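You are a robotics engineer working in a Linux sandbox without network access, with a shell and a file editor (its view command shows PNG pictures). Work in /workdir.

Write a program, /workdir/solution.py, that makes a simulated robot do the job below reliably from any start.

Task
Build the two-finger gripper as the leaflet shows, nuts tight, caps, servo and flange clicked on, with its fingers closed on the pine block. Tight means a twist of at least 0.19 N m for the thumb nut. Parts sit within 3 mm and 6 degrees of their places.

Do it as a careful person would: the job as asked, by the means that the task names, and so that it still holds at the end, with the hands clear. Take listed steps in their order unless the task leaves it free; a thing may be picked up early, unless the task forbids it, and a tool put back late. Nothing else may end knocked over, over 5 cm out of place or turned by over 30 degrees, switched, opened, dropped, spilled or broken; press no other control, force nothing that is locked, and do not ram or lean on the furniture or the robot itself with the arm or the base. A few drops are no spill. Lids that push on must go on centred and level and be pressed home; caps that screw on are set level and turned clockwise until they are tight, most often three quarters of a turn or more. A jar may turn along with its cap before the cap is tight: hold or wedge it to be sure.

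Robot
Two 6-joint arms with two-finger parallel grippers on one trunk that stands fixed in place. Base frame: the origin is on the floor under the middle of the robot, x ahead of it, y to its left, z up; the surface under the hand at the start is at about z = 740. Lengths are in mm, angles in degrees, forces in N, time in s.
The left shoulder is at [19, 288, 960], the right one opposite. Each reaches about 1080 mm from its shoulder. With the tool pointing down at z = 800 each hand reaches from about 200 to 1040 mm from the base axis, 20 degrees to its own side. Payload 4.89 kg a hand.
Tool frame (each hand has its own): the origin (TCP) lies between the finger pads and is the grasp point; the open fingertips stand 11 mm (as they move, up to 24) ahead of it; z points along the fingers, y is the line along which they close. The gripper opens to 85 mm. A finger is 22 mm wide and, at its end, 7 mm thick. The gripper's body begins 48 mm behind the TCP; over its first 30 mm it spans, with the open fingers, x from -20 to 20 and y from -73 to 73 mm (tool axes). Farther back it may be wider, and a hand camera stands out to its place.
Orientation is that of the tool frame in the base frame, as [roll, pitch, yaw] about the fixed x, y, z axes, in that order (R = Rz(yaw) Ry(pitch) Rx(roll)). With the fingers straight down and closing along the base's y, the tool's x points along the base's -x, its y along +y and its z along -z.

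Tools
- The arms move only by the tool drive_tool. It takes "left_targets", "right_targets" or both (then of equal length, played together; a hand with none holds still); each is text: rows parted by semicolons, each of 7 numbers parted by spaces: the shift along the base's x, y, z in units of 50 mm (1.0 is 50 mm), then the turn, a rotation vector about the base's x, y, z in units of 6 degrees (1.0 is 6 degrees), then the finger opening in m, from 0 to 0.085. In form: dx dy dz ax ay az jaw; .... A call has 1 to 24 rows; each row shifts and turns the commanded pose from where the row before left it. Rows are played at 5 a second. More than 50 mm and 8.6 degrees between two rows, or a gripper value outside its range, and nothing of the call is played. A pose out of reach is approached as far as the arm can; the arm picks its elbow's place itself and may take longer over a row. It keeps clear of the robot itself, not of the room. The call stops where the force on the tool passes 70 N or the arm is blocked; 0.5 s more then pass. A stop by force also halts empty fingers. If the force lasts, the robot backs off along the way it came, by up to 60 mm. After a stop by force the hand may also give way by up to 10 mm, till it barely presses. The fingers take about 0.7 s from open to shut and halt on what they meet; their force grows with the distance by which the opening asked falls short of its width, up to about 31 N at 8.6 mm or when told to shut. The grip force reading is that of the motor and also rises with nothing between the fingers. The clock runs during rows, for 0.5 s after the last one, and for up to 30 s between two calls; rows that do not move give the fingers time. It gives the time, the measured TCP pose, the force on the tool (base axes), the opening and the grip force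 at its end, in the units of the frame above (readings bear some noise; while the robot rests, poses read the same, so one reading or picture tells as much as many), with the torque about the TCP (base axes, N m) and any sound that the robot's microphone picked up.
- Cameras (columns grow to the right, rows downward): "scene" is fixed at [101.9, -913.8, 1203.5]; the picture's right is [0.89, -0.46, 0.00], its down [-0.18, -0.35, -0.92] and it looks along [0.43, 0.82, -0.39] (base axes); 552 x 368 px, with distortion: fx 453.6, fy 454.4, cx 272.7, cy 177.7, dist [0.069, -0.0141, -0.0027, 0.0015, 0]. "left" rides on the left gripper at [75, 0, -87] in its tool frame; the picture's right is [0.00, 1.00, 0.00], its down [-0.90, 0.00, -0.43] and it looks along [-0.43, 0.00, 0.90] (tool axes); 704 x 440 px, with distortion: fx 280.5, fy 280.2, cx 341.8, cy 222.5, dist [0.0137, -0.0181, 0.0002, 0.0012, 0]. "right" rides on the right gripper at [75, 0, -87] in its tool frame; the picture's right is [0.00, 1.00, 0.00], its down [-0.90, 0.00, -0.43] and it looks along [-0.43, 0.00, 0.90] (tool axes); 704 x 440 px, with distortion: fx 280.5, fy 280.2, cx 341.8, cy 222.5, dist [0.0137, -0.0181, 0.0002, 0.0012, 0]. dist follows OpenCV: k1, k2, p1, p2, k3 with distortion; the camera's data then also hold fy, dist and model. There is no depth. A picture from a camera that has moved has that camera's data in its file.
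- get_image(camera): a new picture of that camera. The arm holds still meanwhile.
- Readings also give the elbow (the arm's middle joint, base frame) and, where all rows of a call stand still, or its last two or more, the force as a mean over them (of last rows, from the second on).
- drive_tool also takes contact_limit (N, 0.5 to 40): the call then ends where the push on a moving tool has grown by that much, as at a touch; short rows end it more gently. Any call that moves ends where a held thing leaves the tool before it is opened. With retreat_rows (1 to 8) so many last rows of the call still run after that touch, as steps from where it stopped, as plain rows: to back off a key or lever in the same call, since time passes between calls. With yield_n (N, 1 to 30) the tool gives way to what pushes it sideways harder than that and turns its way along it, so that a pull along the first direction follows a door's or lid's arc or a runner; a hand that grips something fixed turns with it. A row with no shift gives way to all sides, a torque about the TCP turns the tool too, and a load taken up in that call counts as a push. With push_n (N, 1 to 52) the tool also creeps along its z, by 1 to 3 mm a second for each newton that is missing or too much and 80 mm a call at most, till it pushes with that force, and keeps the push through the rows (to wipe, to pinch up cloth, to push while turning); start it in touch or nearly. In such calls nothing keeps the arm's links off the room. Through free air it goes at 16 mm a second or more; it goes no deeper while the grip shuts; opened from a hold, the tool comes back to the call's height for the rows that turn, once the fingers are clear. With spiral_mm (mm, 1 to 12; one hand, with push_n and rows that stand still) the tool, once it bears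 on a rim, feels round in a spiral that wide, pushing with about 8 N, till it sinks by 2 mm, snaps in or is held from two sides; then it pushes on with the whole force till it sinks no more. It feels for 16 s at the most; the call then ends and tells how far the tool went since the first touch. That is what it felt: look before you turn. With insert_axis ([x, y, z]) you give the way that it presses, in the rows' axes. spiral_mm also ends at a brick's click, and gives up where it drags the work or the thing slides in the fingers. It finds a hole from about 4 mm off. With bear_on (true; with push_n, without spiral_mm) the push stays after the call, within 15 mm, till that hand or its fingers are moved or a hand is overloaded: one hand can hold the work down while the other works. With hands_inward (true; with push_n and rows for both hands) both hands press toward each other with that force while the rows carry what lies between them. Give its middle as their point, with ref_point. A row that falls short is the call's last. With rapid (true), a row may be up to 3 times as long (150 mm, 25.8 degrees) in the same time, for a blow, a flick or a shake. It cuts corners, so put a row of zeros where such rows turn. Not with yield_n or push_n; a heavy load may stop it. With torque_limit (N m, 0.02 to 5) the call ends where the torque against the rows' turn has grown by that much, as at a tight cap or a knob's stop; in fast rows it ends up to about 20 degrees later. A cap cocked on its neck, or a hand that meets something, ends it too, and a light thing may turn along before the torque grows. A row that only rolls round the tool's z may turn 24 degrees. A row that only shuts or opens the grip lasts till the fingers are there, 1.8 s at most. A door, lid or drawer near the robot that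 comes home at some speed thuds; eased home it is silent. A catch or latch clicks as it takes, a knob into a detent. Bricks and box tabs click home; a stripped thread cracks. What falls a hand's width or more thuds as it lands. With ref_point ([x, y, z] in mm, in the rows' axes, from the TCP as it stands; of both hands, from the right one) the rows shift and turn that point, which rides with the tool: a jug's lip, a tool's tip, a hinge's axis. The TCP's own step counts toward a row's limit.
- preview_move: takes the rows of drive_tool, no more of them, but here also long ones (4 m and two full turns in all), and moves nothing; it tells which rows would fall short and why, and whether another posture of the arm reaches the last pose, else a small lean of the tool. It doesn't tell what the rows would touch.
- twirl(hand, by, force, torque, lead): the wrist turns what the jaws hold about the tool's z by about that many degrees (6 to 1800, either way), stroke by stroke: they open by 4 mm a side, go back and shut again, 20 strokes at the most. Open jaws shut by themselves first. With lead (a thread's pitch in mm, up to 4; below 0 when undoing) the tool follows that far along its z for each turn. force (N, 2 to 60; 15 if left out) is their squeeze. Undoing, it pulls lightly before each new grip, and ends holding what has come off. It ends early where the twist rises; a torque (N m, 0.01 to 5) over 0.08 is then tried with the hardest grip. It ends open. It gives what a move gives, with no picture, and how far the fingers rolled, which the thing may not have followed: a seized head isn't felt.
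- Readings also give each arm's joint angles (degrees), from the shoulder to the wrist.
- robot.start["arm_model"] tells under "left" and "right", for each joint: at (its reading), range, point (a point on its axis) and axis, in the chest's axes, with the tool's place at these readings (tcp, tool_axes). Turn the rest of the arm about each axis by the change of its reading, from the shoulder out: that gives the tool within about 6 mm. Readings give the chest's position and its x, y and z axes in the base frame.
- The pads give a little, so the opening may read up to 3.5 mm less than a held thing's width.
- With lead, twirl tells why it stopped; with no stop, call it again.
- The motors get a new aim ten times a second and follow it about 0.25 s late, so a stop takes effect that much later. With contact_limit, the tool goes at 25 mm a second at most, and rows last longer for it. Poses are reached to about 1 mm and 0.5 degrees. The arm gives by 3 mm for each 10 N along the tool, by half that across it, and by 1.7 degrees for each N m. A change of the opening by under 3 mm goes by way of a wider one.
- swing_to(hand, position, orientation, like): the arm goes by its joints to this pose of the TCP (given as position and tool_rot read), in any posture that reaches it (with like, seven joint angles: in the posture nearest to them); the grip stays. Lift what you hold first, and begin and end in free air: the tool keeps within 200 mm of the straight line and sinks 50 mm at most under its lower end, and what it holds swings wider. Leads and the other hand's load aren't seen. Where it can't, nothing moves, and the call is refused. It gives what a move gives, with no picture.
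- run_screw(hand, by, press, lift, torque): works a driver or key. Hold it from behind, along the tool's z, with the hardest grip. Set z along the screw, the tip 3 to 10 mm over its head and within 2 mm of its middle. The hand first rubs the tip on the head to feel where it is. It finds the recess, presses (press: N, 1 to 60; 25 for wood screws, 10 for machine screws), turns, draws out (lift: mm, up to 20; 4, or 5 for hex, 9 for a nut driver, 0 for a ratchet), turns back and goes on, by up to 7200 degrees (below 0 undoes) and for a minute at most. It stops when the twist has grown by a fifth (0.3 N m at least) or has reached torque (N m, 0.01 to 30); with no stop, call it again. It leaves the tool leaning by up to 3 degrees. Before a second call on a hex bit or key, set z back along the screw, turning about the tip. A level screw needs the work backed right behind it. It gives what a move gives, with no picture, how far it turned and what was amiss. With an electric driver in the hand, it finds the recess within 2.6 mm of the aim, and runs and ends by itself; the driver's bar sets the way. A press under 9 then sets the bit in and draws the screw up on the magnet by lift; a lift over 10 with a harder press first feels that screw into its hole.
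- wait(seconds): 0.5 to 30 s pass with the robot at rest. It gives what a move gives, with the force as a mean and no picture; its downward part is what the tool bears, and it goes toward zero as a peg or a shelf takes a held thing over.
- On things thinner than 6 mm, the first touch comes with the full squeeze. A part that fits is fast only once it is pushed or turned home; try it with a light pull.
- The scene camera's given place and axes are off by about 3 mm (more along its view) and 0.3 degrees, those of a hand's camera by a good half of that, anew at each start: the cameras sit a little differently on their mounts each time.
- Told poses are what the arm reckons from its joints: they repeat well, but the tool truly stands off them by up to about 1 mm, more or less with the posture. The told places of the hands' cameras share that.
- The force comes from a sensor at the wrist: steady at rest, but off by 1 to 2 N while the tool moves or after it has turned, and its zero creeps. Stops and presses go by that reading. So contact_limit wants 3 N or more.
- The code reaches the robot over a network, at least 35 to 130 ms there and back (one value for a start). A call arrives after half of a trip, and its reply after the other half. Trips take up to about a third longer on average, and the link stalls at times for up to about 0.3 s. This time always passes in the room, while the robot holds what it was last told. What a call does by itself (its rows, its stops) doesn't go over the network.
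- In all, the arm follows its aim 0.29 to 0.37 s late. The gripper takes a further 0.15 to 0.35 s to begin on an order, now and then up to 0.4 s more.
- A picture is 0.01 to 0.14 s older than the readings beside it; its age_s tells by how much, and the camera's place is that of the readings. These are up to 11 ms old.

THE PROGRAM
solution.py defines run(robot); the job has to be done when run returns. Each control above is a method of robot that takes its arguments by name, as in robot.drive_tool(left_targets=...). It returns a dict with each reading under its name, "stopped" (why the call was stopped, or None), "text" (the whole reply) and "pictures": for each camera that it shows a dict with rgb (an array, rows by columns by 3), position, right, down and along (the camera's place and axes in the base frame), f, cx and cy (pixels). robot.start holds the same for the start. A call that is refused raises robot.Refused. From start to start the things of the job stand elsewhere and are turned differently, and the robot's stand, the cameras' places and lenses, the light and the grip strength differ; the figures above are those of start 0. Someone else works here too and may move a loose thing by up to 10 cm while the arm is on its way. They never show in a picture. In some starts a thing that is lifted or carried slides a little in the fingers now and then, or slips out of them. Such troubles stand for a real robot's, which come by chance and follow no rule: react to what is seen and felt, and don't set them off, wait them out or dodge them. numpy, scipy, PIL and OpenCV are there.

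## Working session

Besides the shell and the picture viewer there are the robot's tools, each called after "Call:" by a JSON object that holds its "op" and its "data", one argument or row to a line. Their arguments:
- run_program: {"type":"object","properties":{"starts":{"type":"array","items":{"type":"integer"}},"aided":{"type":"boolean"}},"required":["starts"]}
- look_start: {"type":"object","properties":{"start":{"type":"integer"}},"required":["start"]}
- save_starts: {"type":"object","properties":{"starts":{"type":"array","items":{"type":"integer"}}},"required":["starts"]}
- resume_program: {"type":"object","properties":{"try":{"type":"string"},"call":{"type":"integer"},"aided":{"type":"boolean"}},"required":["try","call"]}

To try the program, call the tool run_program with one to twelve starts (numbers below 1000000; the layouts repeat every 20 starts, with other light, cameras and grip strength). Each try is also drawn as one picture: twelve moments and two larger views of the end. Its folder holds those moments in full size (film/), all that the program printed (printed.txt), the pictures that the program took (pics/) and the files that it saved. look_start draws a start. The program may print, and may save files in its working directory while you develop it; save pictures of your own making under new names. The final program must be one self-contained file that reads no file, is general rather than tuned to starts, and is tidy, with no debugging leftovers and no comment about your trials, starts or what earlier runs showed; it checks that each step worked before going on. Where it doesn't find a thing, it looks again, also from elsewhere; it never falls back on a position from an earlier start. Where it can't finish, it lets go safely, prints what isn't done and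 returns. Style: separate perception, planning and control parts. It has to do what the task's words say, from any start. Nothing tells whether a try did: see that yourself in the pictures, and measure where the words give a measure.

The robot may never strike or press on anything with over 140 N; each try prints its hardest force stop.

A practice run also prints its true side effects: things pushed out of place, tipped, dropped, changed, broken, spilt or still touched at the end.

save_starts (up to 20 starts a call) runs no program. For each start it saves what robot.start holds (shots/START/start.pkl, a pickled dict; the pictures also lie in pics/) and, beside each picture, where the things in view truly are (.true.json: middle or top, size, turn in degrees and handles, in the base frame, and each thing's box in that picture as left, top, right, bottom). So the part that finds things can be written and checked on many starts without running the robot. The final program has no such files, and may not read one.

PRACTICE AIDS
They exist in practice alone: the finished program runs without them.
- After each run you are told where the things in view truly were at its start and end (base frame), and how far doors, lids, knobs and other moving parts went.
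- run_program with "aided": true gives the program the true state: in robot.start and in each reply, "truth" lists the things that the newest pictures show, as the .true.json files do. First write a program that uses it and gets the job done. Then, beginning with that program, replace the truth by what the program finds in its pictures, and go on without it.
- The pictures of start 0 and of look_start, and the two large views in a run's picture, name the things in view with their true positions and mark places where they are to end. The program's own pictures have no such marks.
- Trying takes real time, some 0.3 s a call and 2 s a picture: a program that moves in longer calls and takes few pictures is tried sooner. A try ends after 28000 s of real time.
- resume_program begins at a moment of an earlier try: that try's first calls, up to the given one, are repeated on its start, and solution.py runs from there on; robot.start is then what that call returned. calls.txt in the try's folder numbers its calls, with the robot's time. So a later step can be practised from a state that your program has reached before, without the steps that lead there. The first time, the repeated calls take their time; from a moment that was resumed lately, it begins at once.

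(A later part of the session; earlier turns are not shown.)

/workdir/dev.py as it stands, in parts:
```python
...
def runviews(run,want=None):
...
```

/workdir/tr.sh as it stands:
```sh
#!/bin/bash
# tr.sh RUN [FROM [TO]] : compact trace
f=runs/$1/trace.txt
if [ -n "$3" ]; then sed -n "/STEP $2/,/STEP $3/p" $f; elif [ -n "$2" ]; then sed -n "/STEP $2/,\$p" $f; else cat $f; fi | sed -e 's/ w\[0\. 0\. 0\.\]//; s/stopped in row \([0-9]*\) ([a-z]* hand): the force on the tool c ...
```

```bash
cd /workdir; W=220 ./tr.sh 019_start4 | grep -n "DROP" ; W=220 ./tr.sh 019_start4 | awk '/^ ?93[0-9] /,/TROUBLE 963/' | head -60; ls runs/019_start4; ls runs/019_start4/pics | wc -l
```

```text
184:DROP drive pinion [-37.1 12. 58.95]
339:DROP gear cover [-40.78 -20.99 64.77]
481:DROP rear thumb nut [-47.88 -48. 56.33]
703:DROP flange [175.66 22.13 64.92]
872:DROP red finger [190.9 -58.64 61.07]
1155:DROP blue finger [ 72.46 27.86 105.22]
 930 t2760.8 r n1 d[ -2.41 -14.67 13.38] j22.0 -> [ 561.2 -188.9 843.3] y-97.8 F [0.4, 0.7, -0.9] o 22.1 0.0 
 931 t2761.8 r n1 d[ 0. 0. 24.65] j22.0 -> [ 560.8 -188.9 868.4] y-97.9 F [0.3, 1.1, -1.2] o 22.1 0.2 
 932 t2767.8 r n22 d[10.93 74.66 70. ] w[-32.63 -27.06 98. ] j85.0 -> [ 572.2 -114.8 938.5] y0.0 F [1.8, -0.8, 0.6] o 85.1 0.0 
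 933 LOOK 297 ['look_from', 'look_down', 'look_round', 'hunt']
 934 t2771.9 r n16 d[ -6.94 14.68 -80. ] w[ 0. 0. -101.75] j85.0 -> [ 565.6 -100.4 858.3] y-101.7 F [0.4, 1.4, 0.1] o 85.1 0.1 
 935 LOOK 298 ['look_from', 'look_round', 'hunt', 'find']
 936 t2776.6 r n19 d[-17.3 -19.38 0. ] w[ 0. 0. 120.] j85.0 -> [ 548.2 -120.7 858.6] y18.2 F [2.7, -1.2, 0.1] o 85.1 0.0 
 937 LOOK 299 ['look_from', 'look_round', 'hunt', 'find']
 938 t2781.1 r n18 d[25.43 -5.29 -0. ] w[ 0. 0. 120.] j85.0 -> [ 573.8 -126.4 858.3] y138.0 F [4.7, -2.4, 0.5] o 85.1 0.0 
 939 LOOK 300 ['look_from', 'look_round', 'hunt', 'find']
 bed [-0.35 0.04 0.21 0.02 -0.05 -0.01] 0.83
 bed [ 0.01 -0.03 0.08 0.04 -0.01 -0.05] 0.84
 bed [-0.22 -0.05 -0.05 0.04 -0.05 0.01] 0.81
 bed [ 0.03 0. -0.14 -0.03 0. 0. ] 0.84
 hunt blue finger site [ 561.24 -113.74] -> [ 561.29 -113.72 788.84] bed [ 54.3 -33.69 49.92] tilt 91 low 34.8 grade 0.77
 pick right [ 561.29 -113.72 788.84] yaw 81 tilt 22 cost 344.0 gap 6 pinch [ 61.2 -14.75 5. ] -156 RELAY
 940 t2796.5 r n13 d[ 1.84 31.25 -4.84] w[-19.5 -8.2 -56.95] j85.0 -> [575.5 -95.8 853.8] y81.2 F [3.8, -2.2, 1.4] o 85.1 0.1 
 941 LOOK 301 ['look_from', 'approach', 'do', 'build']
 pick right [ 561.29 -113.72 788.84] yaw 81 tilt 22 cost 342.9 gap 6 pinch [ 61.2 -14.75 5. ] -156 RELAY
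 942 t2799.3 r n4 d[ -0.56 -5.6 -13.91] j22.0 -> [ 575.4 -101.6 839.6] y81.2 F [4.3, -2.2, 1.7] o 21.6 0.0 
 943 t2800.2 r n1 d[-1.4 2.29 -0.87] w[0.26 0.09 0.07] j22.0 -> [573.5 -98.5 838.6] y81.2 F [4.1, -1.9, 1.3] o 21.6 0.2 
 settled [0.21 0.42 1.57] [0.34 0.2 0.05]
 944 t2802.2 r n8 d[ -1.42 -14.32 -35.58] j22.0 {'cl': 5.0} -> [ 573.1 -107.4 818.3] y81.2 F [0.2, 0.4, 1.7] o 21.6 0.2 STOP r7 
 945 t2803.1 r n1 d[0. 0. 0.] j22.0 -> [ 573.1 -107.4 818.3] y81.2 F [0.4, -0.3, 1.5] o 21.6 0.2 
 946 t2804.2 r n2 d[ 0.61 9.32 21.87] w[0.24 0.22 0.05] j22.0 -> [573.4 -98. 839.8] y81.3 F [0.2, -0.3, -0.3] o 21.6 0.0 
TROUBLE 946 the blue finger couldn't be taken
 947 t2805.4 r n2 d[ 0.74 7.46 18.54] j22.0 -> [574.4 -90.1 858.3] y81.3 F [0.2, -0.4, 0.4] o 21.6 0.0 
 948 t2806.3 r n1 d[ 0. 0. 10.21] j22.0 -> [574.2 -90.4 868.8] y81.3 F [-0.1, 0.2, -0.3] o 21.6 0.1 
 949 t2811.3 r n16 d[ -3.17 -23.11 70. ] w[ 13.98 -14.64 -81.29] j85.0 -> [ 571.6 -114.2 938.5] y0.1 F [-1.7, 1.4, -1.8] o 85.1 0.0 
 950 LOOK 302 ['look_from', 'look_down', 'look_round', 'hunt']
 951 t2815.4 r n16 d[ -6.94 14.68 -80. ] w[ 0. 0. -101.75] j85.0 -> [565.1 -99.2 858.5] y-101.3 F [-4.0, 3.1, -2.2] o 85.1 0.1 
 952 LOOK 303 ['look_from', 'look_round', 'hunt', 'find']
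 953 t2820.2 r n19 d[-17.3 -19.38 0. ] w[ 0. 0. 120.] j85.0 -> [ 548.6 -120.1 858.6] y18.5 F [-1.1, 1.3, -1.5] o 85.1 0.2 
 954 LOOK 304 ['look_from', 'look_round', 'hunt', 'find']
 955 t2824.7 r n18 d[25.44 -5.29 -0. ] w[ 0. 0. 120.] j85.0 -> [ 573.8 -125.4 858.7] y138.5 F [0.5, -1.0, -0.8] o 85.1 0.1 
 956 LOOK 305 ['look_from', 'look_round', 'hunt', 'find']
 bed [-0.37 -0.15 0.06 0.01 -0.05 0.01] 0.83
 bed [-0.12 -0.19 -0. 0.04 0. -0.04] 0.83
 bed [-0.15 -0.13 0.19 0.03 -0.05 0.02] 0.81
 bed [-0.17 0.02 0.31 -0.02 -0. 0. ] 0.84
 hunt blue finger site [ 561.29 -113.72] -> [ 561.26 -113.74 789. ] bed [ 54.32 -33.72 50.09] tilt 91 low 34.7 grade 0.77
 pick right [ 561.26 -113.74 789. ] yaw 82 tilt 22 cost 344.9 gap 6 pinch [ 60. -12. 5.] 160 RELAY
 957 t2841.0 r n13 d[ -6.97 -26.74 -1.92] w[ 20.25 6.15 -56.49] j85.0 -> [ 566.9 -152.9 856.2] y82.0 F [-0.3, 0.0, -1.8] o 85.1 0.0 
 958 LOOK 306 ['look_from', 'approach', 'do', 'build']
 pick right [ 561.26 -113.74 789. ] yaw 82 tilt 22 cost 344.2 gap 6 pinch [ 60. -12. 5.] 160 RELAY
 959 t2843.8 r n4 d[ 1.85 9.19 -23.17] j22.0 -> [ 568.2 -143.6 833.8] y82.1 F [0.2, -0.2, -0.6] o 22.4 0.1 
 960 t2844.7 r n1 d[-0.72 1.65 0.6 ] w[-0.14 0.2 -0.25] j22.0 -> [ 567.9 -141.7 833.7] y81.9 F [-0.3, -0.9, -1.5] o 22.4 0.0 
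 settled [-0.54 0.45 0.12] [-0.05 -0.33 -0.24]
 961 t2846.7 r n7 d[ 2.22 11.04 -27.82] j22.0 {'cl': 5.0} -> [ 569.4 -133.2 814.3] y82.0 F [0.1, 1.0, 1.3] o 22.4 0.0 STOP r7 
 962 t2847.7 r n1 d[0. 0. 0.] j22.0 -> [ 569.4 -133.5 814.2] y82.0 F [-0.1, 0.9, 0.9] o 22.4 0.0 
 963 t2848.8 r n2 d[-0.85 -9.46 19.09] w[ 0.14 -0.2 0.25] j22.0 -> [ 568.4 -142.8 832.9] y82.0 F [0.0, 0.5, -0.3] o 22.4 0.0 
TROUBLE 963 the blue finger couldn't be taken
calls.txt
film
film.png
pics
printed.txt
solution.py
states.pkl
trace.txt
views.pkl
690
```

```bash
cd /workdir; cat src/g_xgrasp.py src/c_kit.py; cat t15.py
```

```text
# ======================================================================================
# Planning: grasps
# ======================================================================================

RELEASE, STEEPEST = 6.0, 60.0


class Grasp:
    """A way to hold a part: pinch is the frame between the fingertips, in the part's frame.

    Grasps of one family differ only by a turn of a round part, so they mount it equally well.
    """

    def __init__(self, pinch, width, cost, family=None, roll=0.0):
        self.pinch, self.width, self.cost, self.family = pinch, width, cost, family
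        self.hand = pinch @ twist(turn=(roll, 0, 0)) @ pose(z=tip_reach(width - 1))

    def boxes(self, gap):
        return hand_boxes(self.width - 1, min(self.width + 2 * gap, WIDE_OPEN))

    def held(self, hand, T):
        """The pose in the hand of a part that stood at T, once the jaws have centred it."""
        seen = inverse(hand) @ T @ self.pinch
        pitch = math.degrees(math.atan2(seen[0, 2], seen[2, 2]))
        return twist((seen[0, 3], 0, seen[2, 3]), (0, pitch, 0)) @ inverse(self.pinch)


def mounting_grasps(kind):
    for x, y, yaw, width, tips, cost in kind.grasps:
        if yaw is None:
            yield from (Grasp(pose(x, y, tips, turn), width, cost, tips) for turn in range(0, 360, 15))
        else:
            yield from (Grasp(pose(x, y, tips, yaw + turn), width, cost + turn / 60, (x, tips, yaw + turn))
                        for turn in (0, 180))


def pinch_frames(thing):
    """For each pair of faces that jaws can close on: a frame between them with z as near to up as can be."""
    up = thing.pose[2, :3]
    for x, y, z, yaw, width in thing.kind.pinches:
        if yaw == THROUGH:
            axes = [np.array([0, 0, sign]) for sign in (1.0, -1.0)]
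        elif yaw is None:
            level = math.degrees(math.atan2(up[1], up[0]))
            axes = [pose(yaw=level + turn)[:3, 1] for turn in range(0, 360, 30)]
        else:
            axes = [pose(yaw=yaw + turn)[:3, 1] for turn in (0, 180)]
        for axis in axes:
            if abs(axis @ up) < 0.65:
                frame = twist((x, y, z))
                forward = unit(np.cross(axis, up))
                frame[:3, :3] = np.column_stack([forward, axis, np.cross(forward, axis)])
                yield frame, width, 6.0 * (yaw is None and width < 9) + 10 * abs(axis @ up)


def shifting_grasps(thing):
    """Upright and leaning grasps of a part as it lies, where the part itself isn't in the hand's way."""
    own = thing.kind.model.points[::2]
    for frame, width, cost in pinch_frames(thing):
        leans = [(pitch, 0) for pitch in (0, 12, -12, 22, -22, 35, 48, STEEPEST)] + [(0, 12), (0, -12)]
        for (pitch, roll), depth in itertools.product(leans, (7, 3, 0)):
            grasp = Grasp(frame @ twist(turn=(0, pitch, 0)) @ pose(z=-depth), width,
                          cost + abs(pitch) / 8 + abs(roll) / 2 + (7 - depth) / 2, roll=roll)
            if room(grasp.pinch @ pose(z=tip_reach(width)), hand_boxes(width + 4, width + 4), own) > 0:
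                yield grasp


def set_down_pose(kind, held, width):
    """The pose over the table's plane, as upright as the hand allows, in which a held part can be let go."""
    hand = inverse(held)
    axis = unit(np.cross(hand[:3, 2], UP))
    boxes = hand_boxes(width - 1, min(width + 2 * RELEASE, WIDE_OPEN))
    for tilt in range(0, 181, 6):
        T = twist(turn=tilt * axis) @ twist(-kind.model.middle)
        T = raised(T, -carry(T, kind.model.corners)[:, 2].min())
        drop = 1 - lowest_corner(T @ hand, boxes)
        if tilt_of(T @ hand) < STEEPEST + 1 and drop < 7:
            break
    return raised(T, max(drop, 0)), tilt / 2 + max(drop, 0)


def best_spin(reach, step, seat, held, width, points):
    """The turn of a part on its seat that suits the hand best, with its cost."""
    boxes = hand_boxes(width - 1, width + RELEASE)
    options = [(math.inf, 0.0)]
    for spin in np.arange(0, 360, step.kind.period or 15):
        H = seat @ pose(yaw=spin) @ inverse(held)
        if reach.allows(H):
            strain = abs(reach.wrist_turn(H)) / (10 if step.finish == "screw" else 80)
            options.append((crowding(room(H, boxes, points)) + strain, spin))
    return min(options)


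class Pick:
    """A way to take a thing; unless it is direct, the thing is then set down to be gripped anew."""

    def __init__(self, cost, side, thing, grasp, gap, direct):
        self.cost, self.side, self.thing, self.grasp, self.gap, self.direct = cost, side, thing, grasp, gap, direct

    @property
    def hand(self):
        return self.thing.pose @ self.grasp.hand


class PickPlanner:
    """Weighs the ways to take a part for one step.

    reaches holds each hand's reach under its side, failed the hand's poses in which a grip came to nothing.
    """

    DETOUR_COST = 25.0

    def __init__(self, scene, reaches, step):
        self.scene, self.reaches, self.failed = scene, reaches, []
        self.grasps = list(mounting_grasps(step.kind))
        seat = scene.bed @ step.seat(scene.mounted)
        points = nearby(scene.obstacles(loose=False), seat[:2, 3], 260)
        self.mounting, known = {}, {}
        for (side, reach), grasp in itertools.product(reaches.items(), self.grasps):
            key = side, grasp.family
            if key not in known:
                known[key] = best_spin(reach, step, seat, inverse(grasp.hand), grasp.width, points)[0]
            self.mounting[side, grasp] = known[key]
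        self.detour = self.DETOUR_COST + min(cost + grasp.cost for (_, grasp), cost in self.mounting.items())

    def _picks(self, thing, grasps, direct, hands):
        """The picks with these grasps; hands holds the pose of each hand that may be used."""
        points = nearby(self.scene.obstacles(without=thing), thing.middle, 330)
        for grasp in grasps:
            H = thing.pose @ grasp.hand
            sides = [side for side in hands if self.reaches[side].allows(H)]
            if tilt_of(H) > 15:
                sides = [side for side in sides if self.reaches[side].wrist_clear(H, points, self.scene.level)]
            gaps = [(gap, cost) for gap, cost in ((6, 0), (3, 3), (1.8, 12))
                    if lowest_corner(H, grasp.boxes(gap)) > self.scene.level + 0.7]
            if not sides or not gaps:
                continue
            tight, gap = min((crowding(room(H, grasp.boxes(gap), points)) + cost, gap) for gap, cost in gaps)
            tight += 20 * sum(np.linalg.norm((H - T)[:3, 3]) < 6 and abs(H[:3, 1] @ T[:3, 1]) > 0.93
                              for T in self.failed)
            if not direct:
                tight += self.detour + set_down_pose(thing.kind, inverse(grasp.hand), grasp.width)[1]
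            for side in sides:
                reach = self.reaches[side]
                turn = abs(reach.wrist_turn(H) - reach.wrist_turn(hands[side]))
                far = np.linalg.norm(H[:2, 3] - hands[side][:2, 3])
                cost = grasp.cost + tight + reach.stretch(H) + turn / 60 + far / 200
                yield Pick(cost + (self.mounting[side, grasp] if direct else 0), side, thing, grasp, gap, direct)

    def best(self, things, hands):
        picks = [pick for thing in things if self.scene.stands_on_table(thing)
                 for pick in self._picks(thing, self.grasps, True, hands)]
        if min((pick.cost for pick in picks), default=math.inf) > self.detour + 8:
            picks += [pick for thing in things for pick in self._picks(thing, shifting_grasps(thing), False, hands)]
        return min((pick for pick in picks if pick.cost < math.inf), key=lambda pick: pick.cost, default=None)

    def resting_place(self, side, hand, load):
        """A pose on the free table where this hand can leave its load so that it can be taken well."""
        scene, reach, model = self.scene, self.reaches[side], load.kind.model
        points = scene.obstacles()
        resting = set_down_pose(load.kind, load.held, load.width)[0]
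        boxes = hand_boxes(load.width - 1, min(load.width + 2 * RELEASE, WIDE_OPEN))
        spots = []
        for xy in itertools.product(range(360, 760, 30), range(-540, 541, 30)):
            free = np.linalg.norm(points[::3, :2] - xy, axis=1).min() - model.radius
            if scene.table_margin(xy) > model.radius + 50 and reach.allows(pose(*xy, scene.level, reach.heading(xy))):
                spots.append((np.linalg.norm(hand[:2, 3] - xy) + 12 * max(0, 50 - free), xy))
        options, some_grasps = [], self.grasps[::4] if len(self.grasps) > 20 else self.grasps
        for rank, (far, xy) in enumerate(sorted(spots)[:40]):
            if rank > 2 and min((cost for cost, _ in options), default=math.inf) < self.detour + 10:
                break
            for yaw in range(0, 360, 30):
                T = pose(*xy, scene.level, yaw) @ resting
                H = T @ inverse(load.held)
                if reach.allows(H) and reach.wrist_clear(H, points, scene.level):
                    standing = Thing(load.kind, pose(*xy, scene.level, yaw) @ pose(*-model.middle[:2]))
                    picks = self._picks(standing, some_grasps, True, dict.fromkeys(self.reaches, H))
                    then = min((pick.cost for pick in picks), default=500)
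                    turn = abs(reach.wrist_turn(H) - reach.wrist_turn(hand))
                    tight = crowding(room(H, boxes, nearby(points, H[:2, 3], 330)) - 6)
                    options.append((far / 30 + turn / 60 + tight + min(then, 500), T))
        return min(options, key=lambda option: option[0], default=(0, None))[1]


def pin_grip(scene, reaches, link, yaw):
    """The side, the width and the hand's poses with which a link is swung by its pin or cap to a yaw."""
    T = scene.mounted[link].pose
    width = 16 if f"rear {link.split()[0]} cap" in scene.mounted else 8
    axis = carry(scene.bed @ T, (LINK_LENGTH, 0, 0))
    points = nearby(scene.obstacles(), axis, 200)
    points = points[np.linalg.norm(points[:, :2] - axis[:2], axis=1) > width / 2 + 1.5]
    options = []
    for (side, reach), turn in itertools.product(reaches.items(), range(0, 360, 15)):
        grasp = Grasp(pose(LINK_LENGTH, 0, 23, turn), width, 0)
        path = [scene.bed @ pose(*T[:3, 3], angle) @ grasp.hand for angle in np.linspace(yaw_of(T), yaw, 10)]
        if reach.allows(path[0]) and reach.allows(path[-1]):
            tight = sum(crowding(room(H, grasp.boxes(4), points)) for H in (path[0], path[-1]))
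            options.append((tight + reach.stretch(path[0]) + abs(reach.wrist_turn(path[0])) / 60, side, path))
    _, side, path = min(options, key=lambda option: option[0])
    return side, width, path
# ======================================================================================
# The kit. The bed's frame lies on the table between the gear pins, with x toward the
# pocket and y toward the blue finger. A part's frame lies in its underside.
# ======================================================================================

PLATE, LINK_TOP, FINGER_TOP, SHOULDER, COVER_TOP, NEST_TOP = 16.3, 26.3, 36.3, 27.2, 35.2, 26.7
GEAR_PIN, LINK_PIN, PINION_PIN, FLANGE_PINS = (0.0, 24.0), (37.05, 12.0), (-37.1, 12.0), (-116.1, 12.0)
STUDS, POCKET = (-82.1, 58.05), 164.3
LINK_LENGTH, BLADE = 55.0, (98.6, 13.9)
OPEN_ANGLE, SHUT_ANGLE = 42.0, 30.0
BLUE_TOOTH, RED_TOOTH, GEAR_PITCH, PINION_PITCH = 60.0, 63.75, 22.5, 36.0


def pin(x, y, radius, z0, z1, paint=METAL, weight=0.6, bevel=1.0):
    return Solid(circle(x, y, radius, 20), z0, z1, paint, bevel=bevel, weight=weight, foot=0.3)


def bed_model():
    half = np.vstack([arc(82, 46, 14, 0, 90, 4), [[-5, 58], [-125.8, 27], [-128.5, 24.5], [-130, 20]]])
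    solids = [Solid(rectangle(-150, 230, -87.9, 87.9), 0, 10, WARM, foot=0, weight=0.7),
              Solid(np.vstack([half, mirrored(half)]), 10, PLATE, METAL, foot=0),
              Solid(rectangle(106.1, 222.2, -70, 70, 6), 10, NEST_TOP, METAL, foot=0, rims=0,
                    holes=[rectangle(116, 212.6, -29, 29)]),
              pin(*PINION_PIN, 4, PLATE, LINK_TOP, weight=1)]
    for side in (1, -1):
        for (x, y), top in ((GEAR_PIN, LINK_TOP), (LINK_PIN, LINK_TOP), (FLANGE_PINS, 30.6)):
            solids.append(pin(x, side * y, 4, PLATE, top, weight=1))
    for x in STUDS:
        solids += [pin(x, 0, 6, PLATE, SHOULDER, weight=1, bevel=0), pin(x, 0, 3.9, SHOULDER, 43.55, weight=1)]
    return Model(solids, 2.0)


def gear_model(first_tooth, paint):
    neck = math.degrees(math.asin(8 / 20.4))
    outline = np.vstack([arc(LINK_LENGTH, 0, 8, -90, 90, 11), arc(0, 0, 20.4, neck, first_tooth - 10, 5),
                         teeth(first_tooth, GEAR_PITCH, 12, [(20.3, 2.5), (23.5, 2.43), (26.5, 1.07)]),
                         arc(0, 0, 20.4, first_tooth + 11 * GEAR_PITCH + 10, 360 - neck, 4)])
    return Model([Solid(outline, 0, 10, paint, holes=[circle(0, 0, 4.6)]), pin(LINK_LENGTH, 0, 4, 10, 28.5)])


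def link_model():
    outline = round_hull([(0, 0, 8), (LINK_LENGTH, 0, 8)])
    return Model([Solid(outline, 0, 10, METAL, holes=[circle(0, 0, 4.6)]), pin(LINK_LENGTH, 0, 4, 10, 28.5)])


def pinion_model():
    outline = teeth(0, PINION_PITCH, 10, [(11.3, 2.08), (14.5, 2.39), (17.4, 1.05)])
    return Model([Solid(outline, 0, 10, WARM, sockets=[circle(0, 0, 4.6)]), pin(0, 0, 4.9, 10, 25.3, WARM)])


def finger_model(paint, flip):
    outline = flip(round_hull([(0, 0, 9.45), (111.5, 13.8, 5.95), (37, 12, 9.45)]))
    blade = flip(rectangle(BLADE[0] - 15.35, BLADE[0] + 15.35, BLADE[1] - 3.5, BLADE[1] + 3.5))
    return Model([Solid(outline, 0, 10, paint, holes=[flip(circle(0, 0, 4.6)), flip(circle(37, 12, 4.6))]),
                  Solid(blade, 10, 32, paint, foot=0.2)])


def cover_model():
    holes = [circle(-82.1, 0, 4.6), circle(58, 0, 4.8), circle(*PINION_PIN, 5.7)]
    return Model([Solid(rectangle(-94, 70, -27, 27, 12), 0, 8, DARK, holes=holes, rims=0.6),
                  pin(-15, 12, 3, 8, 14.8)], 1.6)


def nut_model():
    bore = [circle(0, 0, 4.4)]
    return Model([Solid(circle(0, 0, 7.5), 0, 5, WARM, sockets=bore),
                  Solid(circle(0, 0, 12.85, 48), 5, 18, WARM, bore, foot=0.3, rims=0.7)])


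def cap_model():
    return Model([Solid(circle(0, 0, 8, 40), 0, 15.5, WARM, sockets=[circle(0, 0, 4.2)], bevel=1.9, rims=0.6)])


def servo_model():
    outline = rectangle(-11.4, 30.4, -11.45, 11.45, 1.5, 3)
    return Model([Solid(outline, 0, 14, DARK, weight=0.7), Solid(outline, 14, 30, WARM, foot=0, weight=0.5),
                  Solid(outline, 30, 39.7, DARK, foot=0), pin(0, 0, 6.7, 39.7, 41.5, PALE, 1.5, 0)])


def flange_model():
    upright = twist((-10.2, 0, 26), (0, -90, 0))
    return Model([Solid(circle(0, 0, 12), 7.7, 11.4, MIRROR, frame=upright, weight=0.3),
                  Solid(circle(0, 0, 26, 48), 0, 7.7, MIRROR, frame=upright, foot=1),
                  Solid(rectangle(-10.2, 9.8, -22, 22), 0, 26, METAL, [circle(0, y, 4.3) for y in (12, -12)],
                        foot=0.2, rims=1),
                  Solid(rectangle(-17.4, -10.7, -11, 11), 48, 49.5, METAL, weight=0)])


THROUGH = "through"


class Kind:
    """A kind of part. period is the turn after which it looks the same, 0 if it is round.

    grasps, for mounting it, are (x, y, yaw, width, height of the fingertips, cost). pinches, for
    shifting it or standing it up, are (x, y, z, yaw, width). A yaw of None stands for any, and
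    THROUGH for jaws on its top and underside. flips are the tumbles that leave it the same.
    """

    def __init__(self, name, model, grasps, pinches, period=360.0, flips=()):
        self.name, self.model, self.grasps, self.pinches = name, model, grasps, pinches
        self.period, self.flips = period, [(0, 0, 0), *flips]


def along(xs, width, tips):
    return [(x, 0, 0, width, tips, abs(x - xs[0]) / 5) for x in xs]


def gear_kind(name, first_tooth, paint):
    return Kind(name, gear_model(first_tooth, paint), along((35, 39, 45), 16, 1.5),
                [(39, 0, 5, 0, 16), (50, 0, 5, 0, 16), (LINK_LENGTH, 0, 19, None, 8), (36, 0, 5, THROUGH, 10)])


def finger_kind(name, paint, side):
    boss, blade = (37.47, side * 8.96), (BLADE[0], side * BLADE[1])
    return Kind(name, finger_model(paint, np.array if side > 0 else mirrored),
                [(*boss, side * 8.85, 25.2, 1.5, 0), (*blade, 0, 7, 13, 12)],
                [(*boss, 5, side * 8.85, 25.2), (*blade, 21, 0, 7), (60, side * 12, 5, THROUGH, 10)])


RED_GEAR, BLUE_GEAR = gear_kind("red gear link", RED_TOOTH, RED), gear_kind("blue gear link", BLUE_TOOTH, BLUE)
RED_FINGER, BLUE_FINGER = finger_kind("red finger", RED, 1), finger_kind("blue finger", BLUE, -1)
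LINK = Kind("plain link", link_model(), along((52, 55, 40, 28, 15), 16, 1.5),
            [(x, 0, 5, 0, 16) for x in (28, 8, 48)]
            + [(LINK_LENGTH, 0, 19, None, 8), (27.5, 0, 5, 90, 71), (28, 0, 5, THROUGH, 10)])
PINION = Kind("drive pinion", pinion_model(), [(0, 0, None, 9.8, 12, 0)],
              [(0, 0, 18, None, 9.8), (0, 0, 5, None, 34.2)], PINION_PITCH)
COVER = Kind("gear cover", cover_model(), along((-12, -25, 1, -40, 16), 54, 1.5),
             [(x, 0, 4, 0, 54) for x in (-12, -40, 16, -68, 44)] + [(x, -15, 4, THROUGH, 8) for x in (-55, 20)])
NUT = Kind("thumb nut", nut_model(), [(0, 0, None, 25.7, 4, 0), (0, 0, None, 25.7, 11.5, 6)],
           [(0, 0, 11.5, None, 25.7), (0, 0, 9, THROUGH, 18)], 0)
FLANGE = Kind("flange", flange_model(), [(2.5, 0, 180, 44, tips, cost) for tips, cost in ((6, 0), (13, 2), (19, 6))],
              [(2.5, 0, 15, 0, 44), (-5.9, 0, 19, 90, 31.4), (-14, 0, 26, 0, 52), (2, 0, 13, THROUGH, 26)])
SERVO = Kind("servo", servo_model(), [(9.5, 0, 0, 22.9, 14, 0), (9.5, 0, 90, 41.8, 14, 3), (9.5, 0, 0, 22.9, 28, 5)],
             [(9.5, 0, 21, 0, 22.9), (9.5, 0, 21, 90, 41.8), (19, 0, 19.85, THROUGH, 39.7)])
CAP = Kind("pivot cap", cap_model(), [(0, 0, None, 16, 3, 0)],
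           [(0, 0, 7.5, None, 16), (0, 0, 7.75, THROUGH, 15.5)], 0)
PAD = Kind("finger pad", Model([Solid(rectangle(-21, 21, -9.9, 9.9, 3), 0, 24, DARK,
                                      [rectangle(-16.2, 16.2, -4.25, 4.25)], rims=0.5)]),
           [(0, 0, 0, 19.8, 6, 0), (0, 0, 0, 19.8, 13, 2), (0, 0, 90, 42, 6, 3), (0, 0, 90, 42, 13, 5)],
           [(0, 0, 12, 0, 19.8), (0, 0, 12, 90, 42), (0, 0, 12, THROUGH, 24)], 180.0, [(180, 0, 0)])
BLOCK = Kind("pine block", Model([Solid(rectangle(-46.5, 46.5, -27.5, 27.5), 0, 93, WARM)], 2.5),
             along((0, 18, -18), 55, 62), [(0, 0, 58, 0, 55), (0, 0, 76, 0, 55)], 180.0,
             [(0, turn, 0) for turn in (90, 180, 270)])
KINDS = (RED_GEAR, BLUE_GEAR, LINK, PINION, COVER, NUT, FLANGE, SERVO, RED_FINGER, BLUE_FINGER, CAP, PAD, BLOCK)

BED = bed_model()
LEAFLET = Model([Solid(np.array([[0, 0], [282, 0], [141, 276.0]]), -214, 214, METAL, foot=1,
                       frame=twist(turn=(90, 0, 0)))], 4.0)


# The hand's frame lies in the TCP with z up the fingers and the camera toward -x.
TOOL_TO_HAND = np.diag([-1.0, 1.0, -1.0, 1.0])
WIDE_OPEN = 85.0
HAND_BODY = [(-20, 20, -36, 36, 48, 78), (-20, 20, -73, 73, 52, 92), (-45, 58, -45, 45, 78, 200),
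             (-100, -30, -24, 24, 72, 120), (-65, 65, -65, 65, 170, 300)]
FINGER_SIZES = [(11, 0, 7.5, 0, 38), (8, 0, 14, 5, 38), (19.5, -1, 17, 38, 70), (14, 0, 32, 42, 70)]
FINGER_BACKS = [(9, 0, 18, 9, 42), (10, 0, 22.5, 18, 42), (11.5, 0, 27, 27, 42), (13, 0, 31, 35, 42)]


def tip_reach(opening):
    """How far the fingertips stand ahead of the TCP."""
    return math.sqrt(57.15 ** 2 - (opening / 2 - 5.5) ** 2) - 32.4


def pinch_point(opening):
    return pose(z=4 - tip_reach(opening))


def paired(narrow, wide, sizes):
    """Boxes on both fingers, from (half width, inner, outer, low, high) reckoned from a pad's tip."""
    tip, boxes = -tip_reach(narrow), []
    for half_x, inner, outer, low, high in sizes:
        y0, y1 = narrow / 2 + inner, wide / 2 + outer
        boxes += [(-half_x, half_x, y0, y1, tip + low, tip + high), (-half_x, half_x, -y1, -y0, tip + low, tip + high)]
    return boxes


def hand_boxes(narrow, wide):
    """Boxes (x0, x1, y0, y1, z0, z1) that hold the hand at all openings between the two."""
    return np.array(HAND_BODY + paired(narrow, wide, FINGER_SIZES + FINGER_BACKS), float)
from dev import *
V=runviews(sys.argv[1])
ims=[(255*(V[int(k)].rgb/255.)**.7).astype(np.uint8) for k in sys.argv[2:]]
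while len(ims)%2: ims.append(ims[0]*0)
Image.fromarray(np.vstack([np.hstack(ims[k:k+2]) for k in range(0,len(ims),2)])).save('tmp/a.png')
```

```bash
cd /workdir; export OMP_NUM_THREADS=1; cat dev.py; cat > t15.py <<'E'
from dev import *
ks=[int(k) for k in sys.argv[2:]]
import itertools
cnt=itertools.count()
V=runviews(sys.argv[1],lambda p:next(cnt) in ks)
ims=[(255*(V[k].rgb/255.)**.7).astype(np.uint8) for k in ks]
while len(ims)%2: ims.append(ims[0]*0)
Image.fromarray(np.vstack([np.hstack(ims[k:k+2]) for k in range(0,len(ims),2)])).save('tmp/a.png')
E
python t15.py 019_start4 298 299 300 301; W=200 ./tr.sh 019_start4 | sed -n '1150,1260p' | grep -vE "^ bed|LOOK" | cut -c1-170 | head -70
```

```text
import sys,pickle,glob,time,json
for f in sorted(glob.glob('/workdir/src/[a-y]_*.py')): exec(compile(open(f).read(),f,'exec'))
from devlib import loadlog,sheet
from PIL import Image
np.set_printoptions(precision=2,suppress=True,linewidth=200)
def oldview(p):
    H=np.eye(4); H[:3,:3]=p['R']; H[:3,3]=p['tcp']; H=H@TOOL_TO_HAND
    T=np.eye(4); u,_,vt=np.linalg.svd(np.column_stack([p['right'],p['down'],p['along']])); T[:3,:3]=u@vt; T[:3,3]=p['position']
    v=View(p,T,H,p['opening']); v.side=p['hand']; v.tag=p['tag']; return v
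def survey(s):
    V=[oldview(p) for p in loadlog(f'{"007" if s<10 else "008"}_start{s}')]
    for h in ('left','right'):
        t=np.median([v.table_tint() for v in V if v.side==h],0)
        for v in V:
            if v.side==h: v.sort_paints(t)
    return V
def overlay(v,items,size=500,full=False,gamma=.7):
    ms=[EdgeMatch(v,m,inverse(v.place)@T,2,[(a,inverse(v.place)@b) for a,b in o]) for m,T,o in items]
    uv=np.vstack([m.uv for m in ms])
    if len(uv)==0: return np.zeros((size,size,3),np.uint8)
    c=(uv.max(0)+uv.min(0))/2; r=np.ptp(uv,axis=0).max()/2+10; dim=np.array([size,size]); s=size/2/r
    if full: c=np.array([352,220.]); s=size/704; dim=np.array([size,int(440*s)])
    im=cv2.warpAffine(v.rgb,np.array([[s,0,dim[0]/2-s*c[0]],[0,s,dim[1]/2-s*c[1]]]),tuple(int(d) for d in dim),flags=cv2.INTER_CUBIC)
    im=(255*(im/255.)**gamma).astype(np.uint8)
    for m in ms:
        for p,o,st in zip(m.uv,m.offset,m.strength):
            q=(p-c)*s+dim/2; cv2.circle(im,(int(q[0]*8),int(q[1]*8)),6,(0,255,255) if abs(o)<.7 and st>.3 else (255,0,255),-1,cv2.LINE_AA,3)
    return im
KIND={k.name:k for k in KINDS}
def _obj(cls,d):
    o=cls.__new__(cls); o.__dict__.update(d)
    if 'kind' in d: o.kind=KIND[d['kind']]
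    return o
def cached(s):
    S=_obj(Scene,pickle.load(open(f'/workdir/tmp/scene{s}.pkl','rb'))); S.loose=[Thing(KIND[n],T) for n,T in S.loose]; return S
def load_scene(d):
    s=_obj(Scene,d); s.loose=[_obj(Thing,t) for t in s.loose]; s.mounted={n:_obj(Thing,t) for n,t in s.mounted.items()}
    return s
def runviews(run,want=None):
    f=open(f'/workdir/runs/{run}/views.pkl','rb'); out=[]
    while True:
        try: p=pickle.load(f)
        except EOFError: return out
        if want and not want(p): out.append(None); continue
        p['rgb']=cv2.imdecode(np.frombuffer(p['png'],np.uint8),1)
        v=View(p,p['place'],p['hand'],p['opening']); v.meta=p; st=p['state']
        t=st['arms'][p['side']]['tint']
        if t is not None: v.sort_paints(t)
        v.scene=st['scene'] and load_scene(st['scene']); v.load=st['load']
        out.append(v)
def six(T): return np.append(T[:3,3],turn_of(T))
 803 t2408.2 l n7 d[ 0. 0. -30.79] j19.0 {'cl': 5.0} -> [477.5 130.7 776.1] y-101.8 F [0.1, -0.1, 0.2] o 18.9 0.1 
 804 t2409.9 l n3 d[0. 0. 0.] j0.0 -> [477.5 130.7 776.1] y-101.3 F [0.4, 0.1, -0.1] o 8.0 28.1 
 held [-0.08 0.03 0.18 0.01 1.03 0.24] 0.76
 806 t2411.3 l n2 d[ 0. 0. 14.] j0.0 {'cl': 14} -> [476.9 130.7 790. ] y-101.2 F [0.0, -0.1, -1.1] o 8.0 28.0 
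DROP blue finger [ 72.46 27.86 105.22]
 807 t2415.9 l n16 d[ 81.91 -261.77 77.05] w[-0.81 0.12 8.2 ] j0.0 -> [ 559. -131. 866.6] y-93.4 F [-0.1, -0.2, -0.9] o 8.0 28.0 
 808 t2417.6 l n2 d[ 36.48 -30.39 0. ] w[-0.14 0.01 1.37] j14.0 -> [ 595.5 -160.8 866.6] y-91.9 F [-0.2, 0.2, -0.5] o 14.1 0.0 
 809 t2418.8 l n2 d[0. 0. 0.] j14.0 -> [ 595.5 -160.8 866.7] y-91.9 F [0.2, -0.2, -0.1] o 14.1 0.1 
 810 t2419.7 l n1 d[0. 0. 6.] j14.0 -> [ 595.5 -160.9 872.8] y-91.9 F [0.2, 0.1, -0.6] o 14.1 0.0 
 811 t2421.6 l n4 d[0. 0. 0.] j0.0 -> [ 595.7 -161.6 872.9] y-91.9 F [-0.3, -0.5, -0.3] o 0.0 21.8 
TROUBLE 811 the blue finger has slipped
 812 t2422.5 l n1 d[ 0.02 0.33 20. ] j0.0 -> [ 595.4 -160.8 892.6] y-91.9 F [-0.2, -0.4, -0.1] o 0.0 21.1 
 813 t2423.4 l n1 d[0. 0. 0.] j0.0 -> [ 595.3 -160.8 892.6] y-91.9 F [-0.1, -0.3, -0.3] o 0.0 21.8 
 814 t2428.2 l n15 d[-33.82 89.1 46.05] w[ 0.62 0.59 92.11] j85.0 -> [561.3 -72.1 939.2] y0.3 F [-0.2, -1.8, 0.4] o 85.1 0.0 
 816 t2434.0 l n22 d[-101.96 691.72 100. ] w[ 0. 0. 43.97] j85.0 -> [ 459.8 619.6 1039.1] y44.1 F [-0.2, -2.2, 0.8] o 85.1 0.0 
 817 t2439.5 r n24 d[ 101.65 527.68 -198. ] w[ 0. 0. 182.48] j85.0 -> [559.3 -92.2 840.9] y138.3 F [0.5, -1.2, -0.4] o 85.1 0.0 
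 818 t2440.8 r n3 d[ 2.21 11.47 18. ] w[0. 0. 3.97] j85.0 -> [560.8 -80.5 859. ] y142.1 F [0.7, -1.4, -1.2] o 85.1 0.0 
 820 t2445.6 r n19 d[-25.75 3.4 0. ] w[ 0. 0. -120.] j85.0 -> [534.6 -77.9 859. ] y22.3 F [-1.5, 0.9, -1.5] o 85.1 0.0 
 822 t2450.3 r n19 d[15.83 20.61 -0. ] w[ 0. 0. -120.] j85.0 -> [550.7 -58.1 858.7] y-97.6 F [-3.5, 3.1, -2.0] o 85.1 0.1 
 hunt blue finger site [551.96 -71.62] -> [ 558.79 -106.45 792.97] bed [ 47.04 -36.21 54.05] tilt 72 low 34.8 grade 0.76
 pick right [ 558.79 -106.45 792.97] yaw -97 tilt 39 cost 343.1 gap 6 pinch [ 56.1 -17.81 5. ] -34 RELAY
 824 t2465.9 r n8 d[ 30.81 -97.76 -18.36] w[35.89 14.57 0.85] j85.0 -> [ 581.5 -156.1 840.8] y-97.0 F [-3.2, 2.6, -0.7] o 85.1 0.0 
 pick right [ 558.79 -106.45 792.97] yaw -97 tilt 39 cost 342.6 gap 6 pinch [ 56.1 -17.81 5. ] -34 RELAY
 826 t2468.3 r n5 d[-1.2 2.89 -3.9 ] j22.0 -> [ 580.2 -153.1 836.6] y-96.9 F [-3.6, 2.9, -1.3] o 22.1 0.0 
 827 t2469.2 r n1 d[2.67 1.18 0.05] w[-0.09 -0.07 0.19] j22.0 -> [ 583. -151.7 836.4] y-96.9 F [-4.0, 3.1, -1.3] o 22.1 0.0 
 settled [0.54 0.08 0.25] [-0.12 -0.08 0.24]
 828 t2471.2 r n10 d[-11.92 28.74 -38.79] j22.0 {'cl': 5.0} -> [ 576.5 -137.5 817.1] y-96.9 F [-0.2, -0.4, 1.0] o 22.1 0.0 STOP r7 
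 829 t2472.2 r n1 d[0. 0. 0.] j22.0 -> [ 576.9 -137.7 817.2] y-96.9 F [0.1, -0.4, 1.2] o 22.1 0.1 
 830 t2473.3 r n2 d[ 7.04 -14.12 19.55] w[-0.12 -0.08 0.24] j22.0 -> [ 583.7 -152.3 837. ] y-96.5 F [0.5, -0.1, -0.1] o 22.1 0.1 
TROUBLE 830 the blue finger couldn't be taken
 831 t2474.2 r n1 d[ 4.79 -11.56 15.6 ] j22.0 -> [ 589.2 -162.6 852.8] y-96.4 F [0.7, 0.1, 0.1] o 22.1 0.1 
 832 t2475.1 r n1 d[ 0. 0. 16.66] j22.0 -> [ 588.9 -162.8 869.7] y-96.4 F [0.1, -0.4, -0.3] o 22.1 0.1 
 833 t2480.9 r n20 d[-19.54 56.73 70. ] w[-11.25 -32.43 96.66] j85.0 -> [ 570. -107.4 939.9] y0.1 F [1.8, -0.9, 0.1] o 85.1 0.0 
 835 t2485.0 r n16 d[ -7.14 14.72 -80. ] w[ 0. 0. -100.98] j85.0 -> [563.6 -92.2 859.8] y-100.6 F [-0.5, 0.3, -0.3] o 85.1 0.0 
 837 t2489.8 r n19 d[-17.04 -19.61 -0. ] w[ 0. 0. 120.] j85.0 -> [ 546.8 -113. 859.6] y18.9 F [3.1, -1.9, -0.1] o 85.1 0.1 
 839 t2494.5 r n19 d[25.5 -4.95 -0. ] w[ 0. 0. 120.] j85.0 -> [ 571.6 -117.5 859.5] y139.2 F [4.5, -4.2, 1.1] o 85.1 0.0 
 hunt blue finger site [ 558.79 -106.45] -> [ 559.85 -108.11 791.21] bed [ 48.69 -35.14 52.3 ] tilt 88 low 36.2 grade 0.51
 pick right [ 559.85 -108.11 791.21] yaw -95 tilt 48 cost 342.7 gap 6 pinch [ 57.77 -14.01 5. ] -48 RELAY
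 841 t2513.9 r n24 d[ -0.78 -35.96 -28.82] w[ -20.99 9.07 -151.35] j85.0 -> [ 571.7 -154.1 831.3] y-12.1 F [1.5, -1.2, 1.0] o 85.1 0.1 
 842 t2517.7 r n15 d[ -0.43 -19.54 5.99] w[ 11.92 9.94 -82.26] j85.0 -> [ 571. -174.2 837.6] y-94.5 F [0.0, -0.4, -0.6] o 85.1 0.0 
 pick right [ 559.85 -108.11 791.21] yaw -95 tilt 48 cost 339.4 gap 6 pinch [ 57.77 -14.01 5. ] -48 RELAY
 844 t2520.6 r n4 d[ 0.25 11.15 -10.03] j22.0 -> [ 571.5 -163.2 827. ] y-94.5 F [0.1, -0.9, 0.3] o 21.6 0.1 
 845 t2521.6 r n1 d[-1.91 0.56 0.58] w[ 0.2 0.01 -0.07] j22.0 -> [ 570.4 -162.6 828. ] y-94.5 F [0.2, -0.4, 0.3] o 21.6 0.0 
 846 t2522.5 r n1 d[-0.78 -0.05 -0.07] w[ 0.15 0.01 -0.05] j22.0 -> [ 569.2 -162.8 828.1] y-94.6 F [0.6, -0.9, 0.1] o 21.6 0.1 
 settled [-0.05 2.15 -2.04] [-0.27 -0.07 -0.03]
 847 t2524.4 r n9 d[ 0.73 31.95 -28.72] j22.0 {'cl': 5.0} -> [ 569.4 -147.1 814.2] y-94.6 F [-0.3, 0.3, -0.7] o 21.6 0.1 STOP r7 
 848 t2525.3 r n1 d[0. 0. 0.] j22.0 -> [ 569.4 -147.2 814.3] y-94.6 F [-0.2, 0.2, -0.3] o 21.6 0.2 
 849 t2526.2 r n1 d[ -0.82 -13.38 11.96] w[ 0.1 0.01 -0.03] j22.0 -> [ 568.6 -161.3 826.2] y-94.7 F [-1.0, -0.5, -0.4] o 21.6 0.1 
TROUBLE 849 the blue finger couldn't be taken
 850 t2527.1 r n1 d[ -0.34 -14.87 13.37] j22.0 -> [ 568.3 -176. 839.6] y-94.7 F [-0.9, 0.8, -0.2] o 21.6 0.0 
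 851 t2528.0 r n1 d[ 0. 0. 29.49] j22.0 -> [ 568.4 -176.1 868.2] y-94.7 F [-0.4, -0.6, -1.2] o 21.6 0.1 
 852 t2534.2 r n21 d[ 1.03 67.41 70. ] w[-29.74 -30.79 94.58] j85.0 -> [ 570. -109.1 938.7] y-0.1 F [1.4, -0.7, 0.7] o 85.1 0.1 
 854 t2538.3 r n16 d[ -7.09 14.72 -80. ] w[ 0. 0. -101.17] j85.0 -> [563.8 -95.4 858.8] y-101.2 F [-1.3, 2.0, -0.7] o 85.1 0.1 
 856 t2543.0 r n19 d[-17.1 -19.55 -0. ] w[ 0. 0. 120.] j85.0 -> [ 546. -115.3 858.8] y18.6 F [1.7, -0.2, 0.8] o 85.1 0.1 
 858 t2547.7 r n19 d[25.49 -5.04 -0. ] w[ 0. 0. 120.] j85.0 -> [ 571.3 -119.5 859. ] y138.8 F [3.9, -2.4, 1.1] o 85.1 0.0 
 hunt blue finger site [ 559.85 -108.11] -> [ 562.03 -108.22 792.61] bed [ 48.8 -32.96 53.7 ] tilt 74 low 34.5 grade 0.79
 pick right [ 562.03 -108.22 792.61] yaw 93 tilt 27 cost 348.2 gap 6 pinch [ 61.21 -14.75 5. ] -156 RELAY
 860 t2563.4 r n13 d[19.34 32.47 -6.73] w[-25.62 5.12 -46.23] j85.0 -> [590.4 -87.4 852.4] y92.5 F [3.6, -2.4, 1.2] o 85.1 0.0 
 pick right [ 562.03 -108.22 792.61] yaw 93 tilt 27 cost 347.3 gap 6 pinch [ 61.21 -14.75 5. ] -156 RELAY
 862 t2565.5 r n4 d[-1.28 -1.86 -4.46] j22.0 -> [588.9 -89.3 847.7] y92.6 F [3.3, -2.8, 2.5] o 22.1 0.2 
 863 t2566.4 r n1 d[ 0.08 1.29 -0.56] w[ 0.15 -0.1 0.02] j22.0 -> [588.9 -88.4 847.5] y92.6 F [2.7, -2.5, 2.2] o 22.1 0.0 
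 864 t2567.4 r n1 d[ 0.08 0.46 -0.22] w[ 0.11 -0.08 0.01] j22.0 -> [589.8 -87.4 846.7] y92.5 F [2.9, -2.6, 1.7] o 22.1 0.0 
 865 t2568.3 r n1 d[-0.47 -0.16 0.2 ] w[0.08 0.26 0. ] j22.0 -> [588.6 -87.9 846.7] y92.6 F [3.2, -2.9, 1.4] o 22.1 0.0 
 settled [0.61 0.52 1.02] [ 0.18 -0.13 0.02]
 866 t2570.7 r n10 d[-12.44 -18.15 -43.49] j22.0 {'cl': 5.0} -> [581.3 -99.3 818.9] y92.6 F [0.8, 1.2, 1.0] o 22.1 0.0 STOP r9 
 867 t2571.6 r n1 d[0. 0. 0.] j22.0 -> [581.3 -99.2 818.9] y92.6 F [0.7, 1.0, 0.6] o 22.1 0.0 
 868 t2572.7 r n2 d[ 8.52 10.38 29.28] w[-0.33 -0.07 -0.04] j22.0 -> [589.1 -88.8 847.9] y92.6 F [0.1, 0.4, 0.1] o 22.1 0.2 
TROUBLE 868 the blue finger couldn't be taken
 869 t2573.8 r n2 d[ 5.1 7.45 17.85] j22.0 -> [594.1 -82.2 866. ] y92.6 F [0.3, 0.3, -0.4] o 22.1 0.2 
 870 t2574.7 r n1 d[0. 0. 3.35] j22.0 -> [595.3 -81.6 869.1] y92.6 F [-0.3, 0.2, -0.6] o 22.1 0.1 
```

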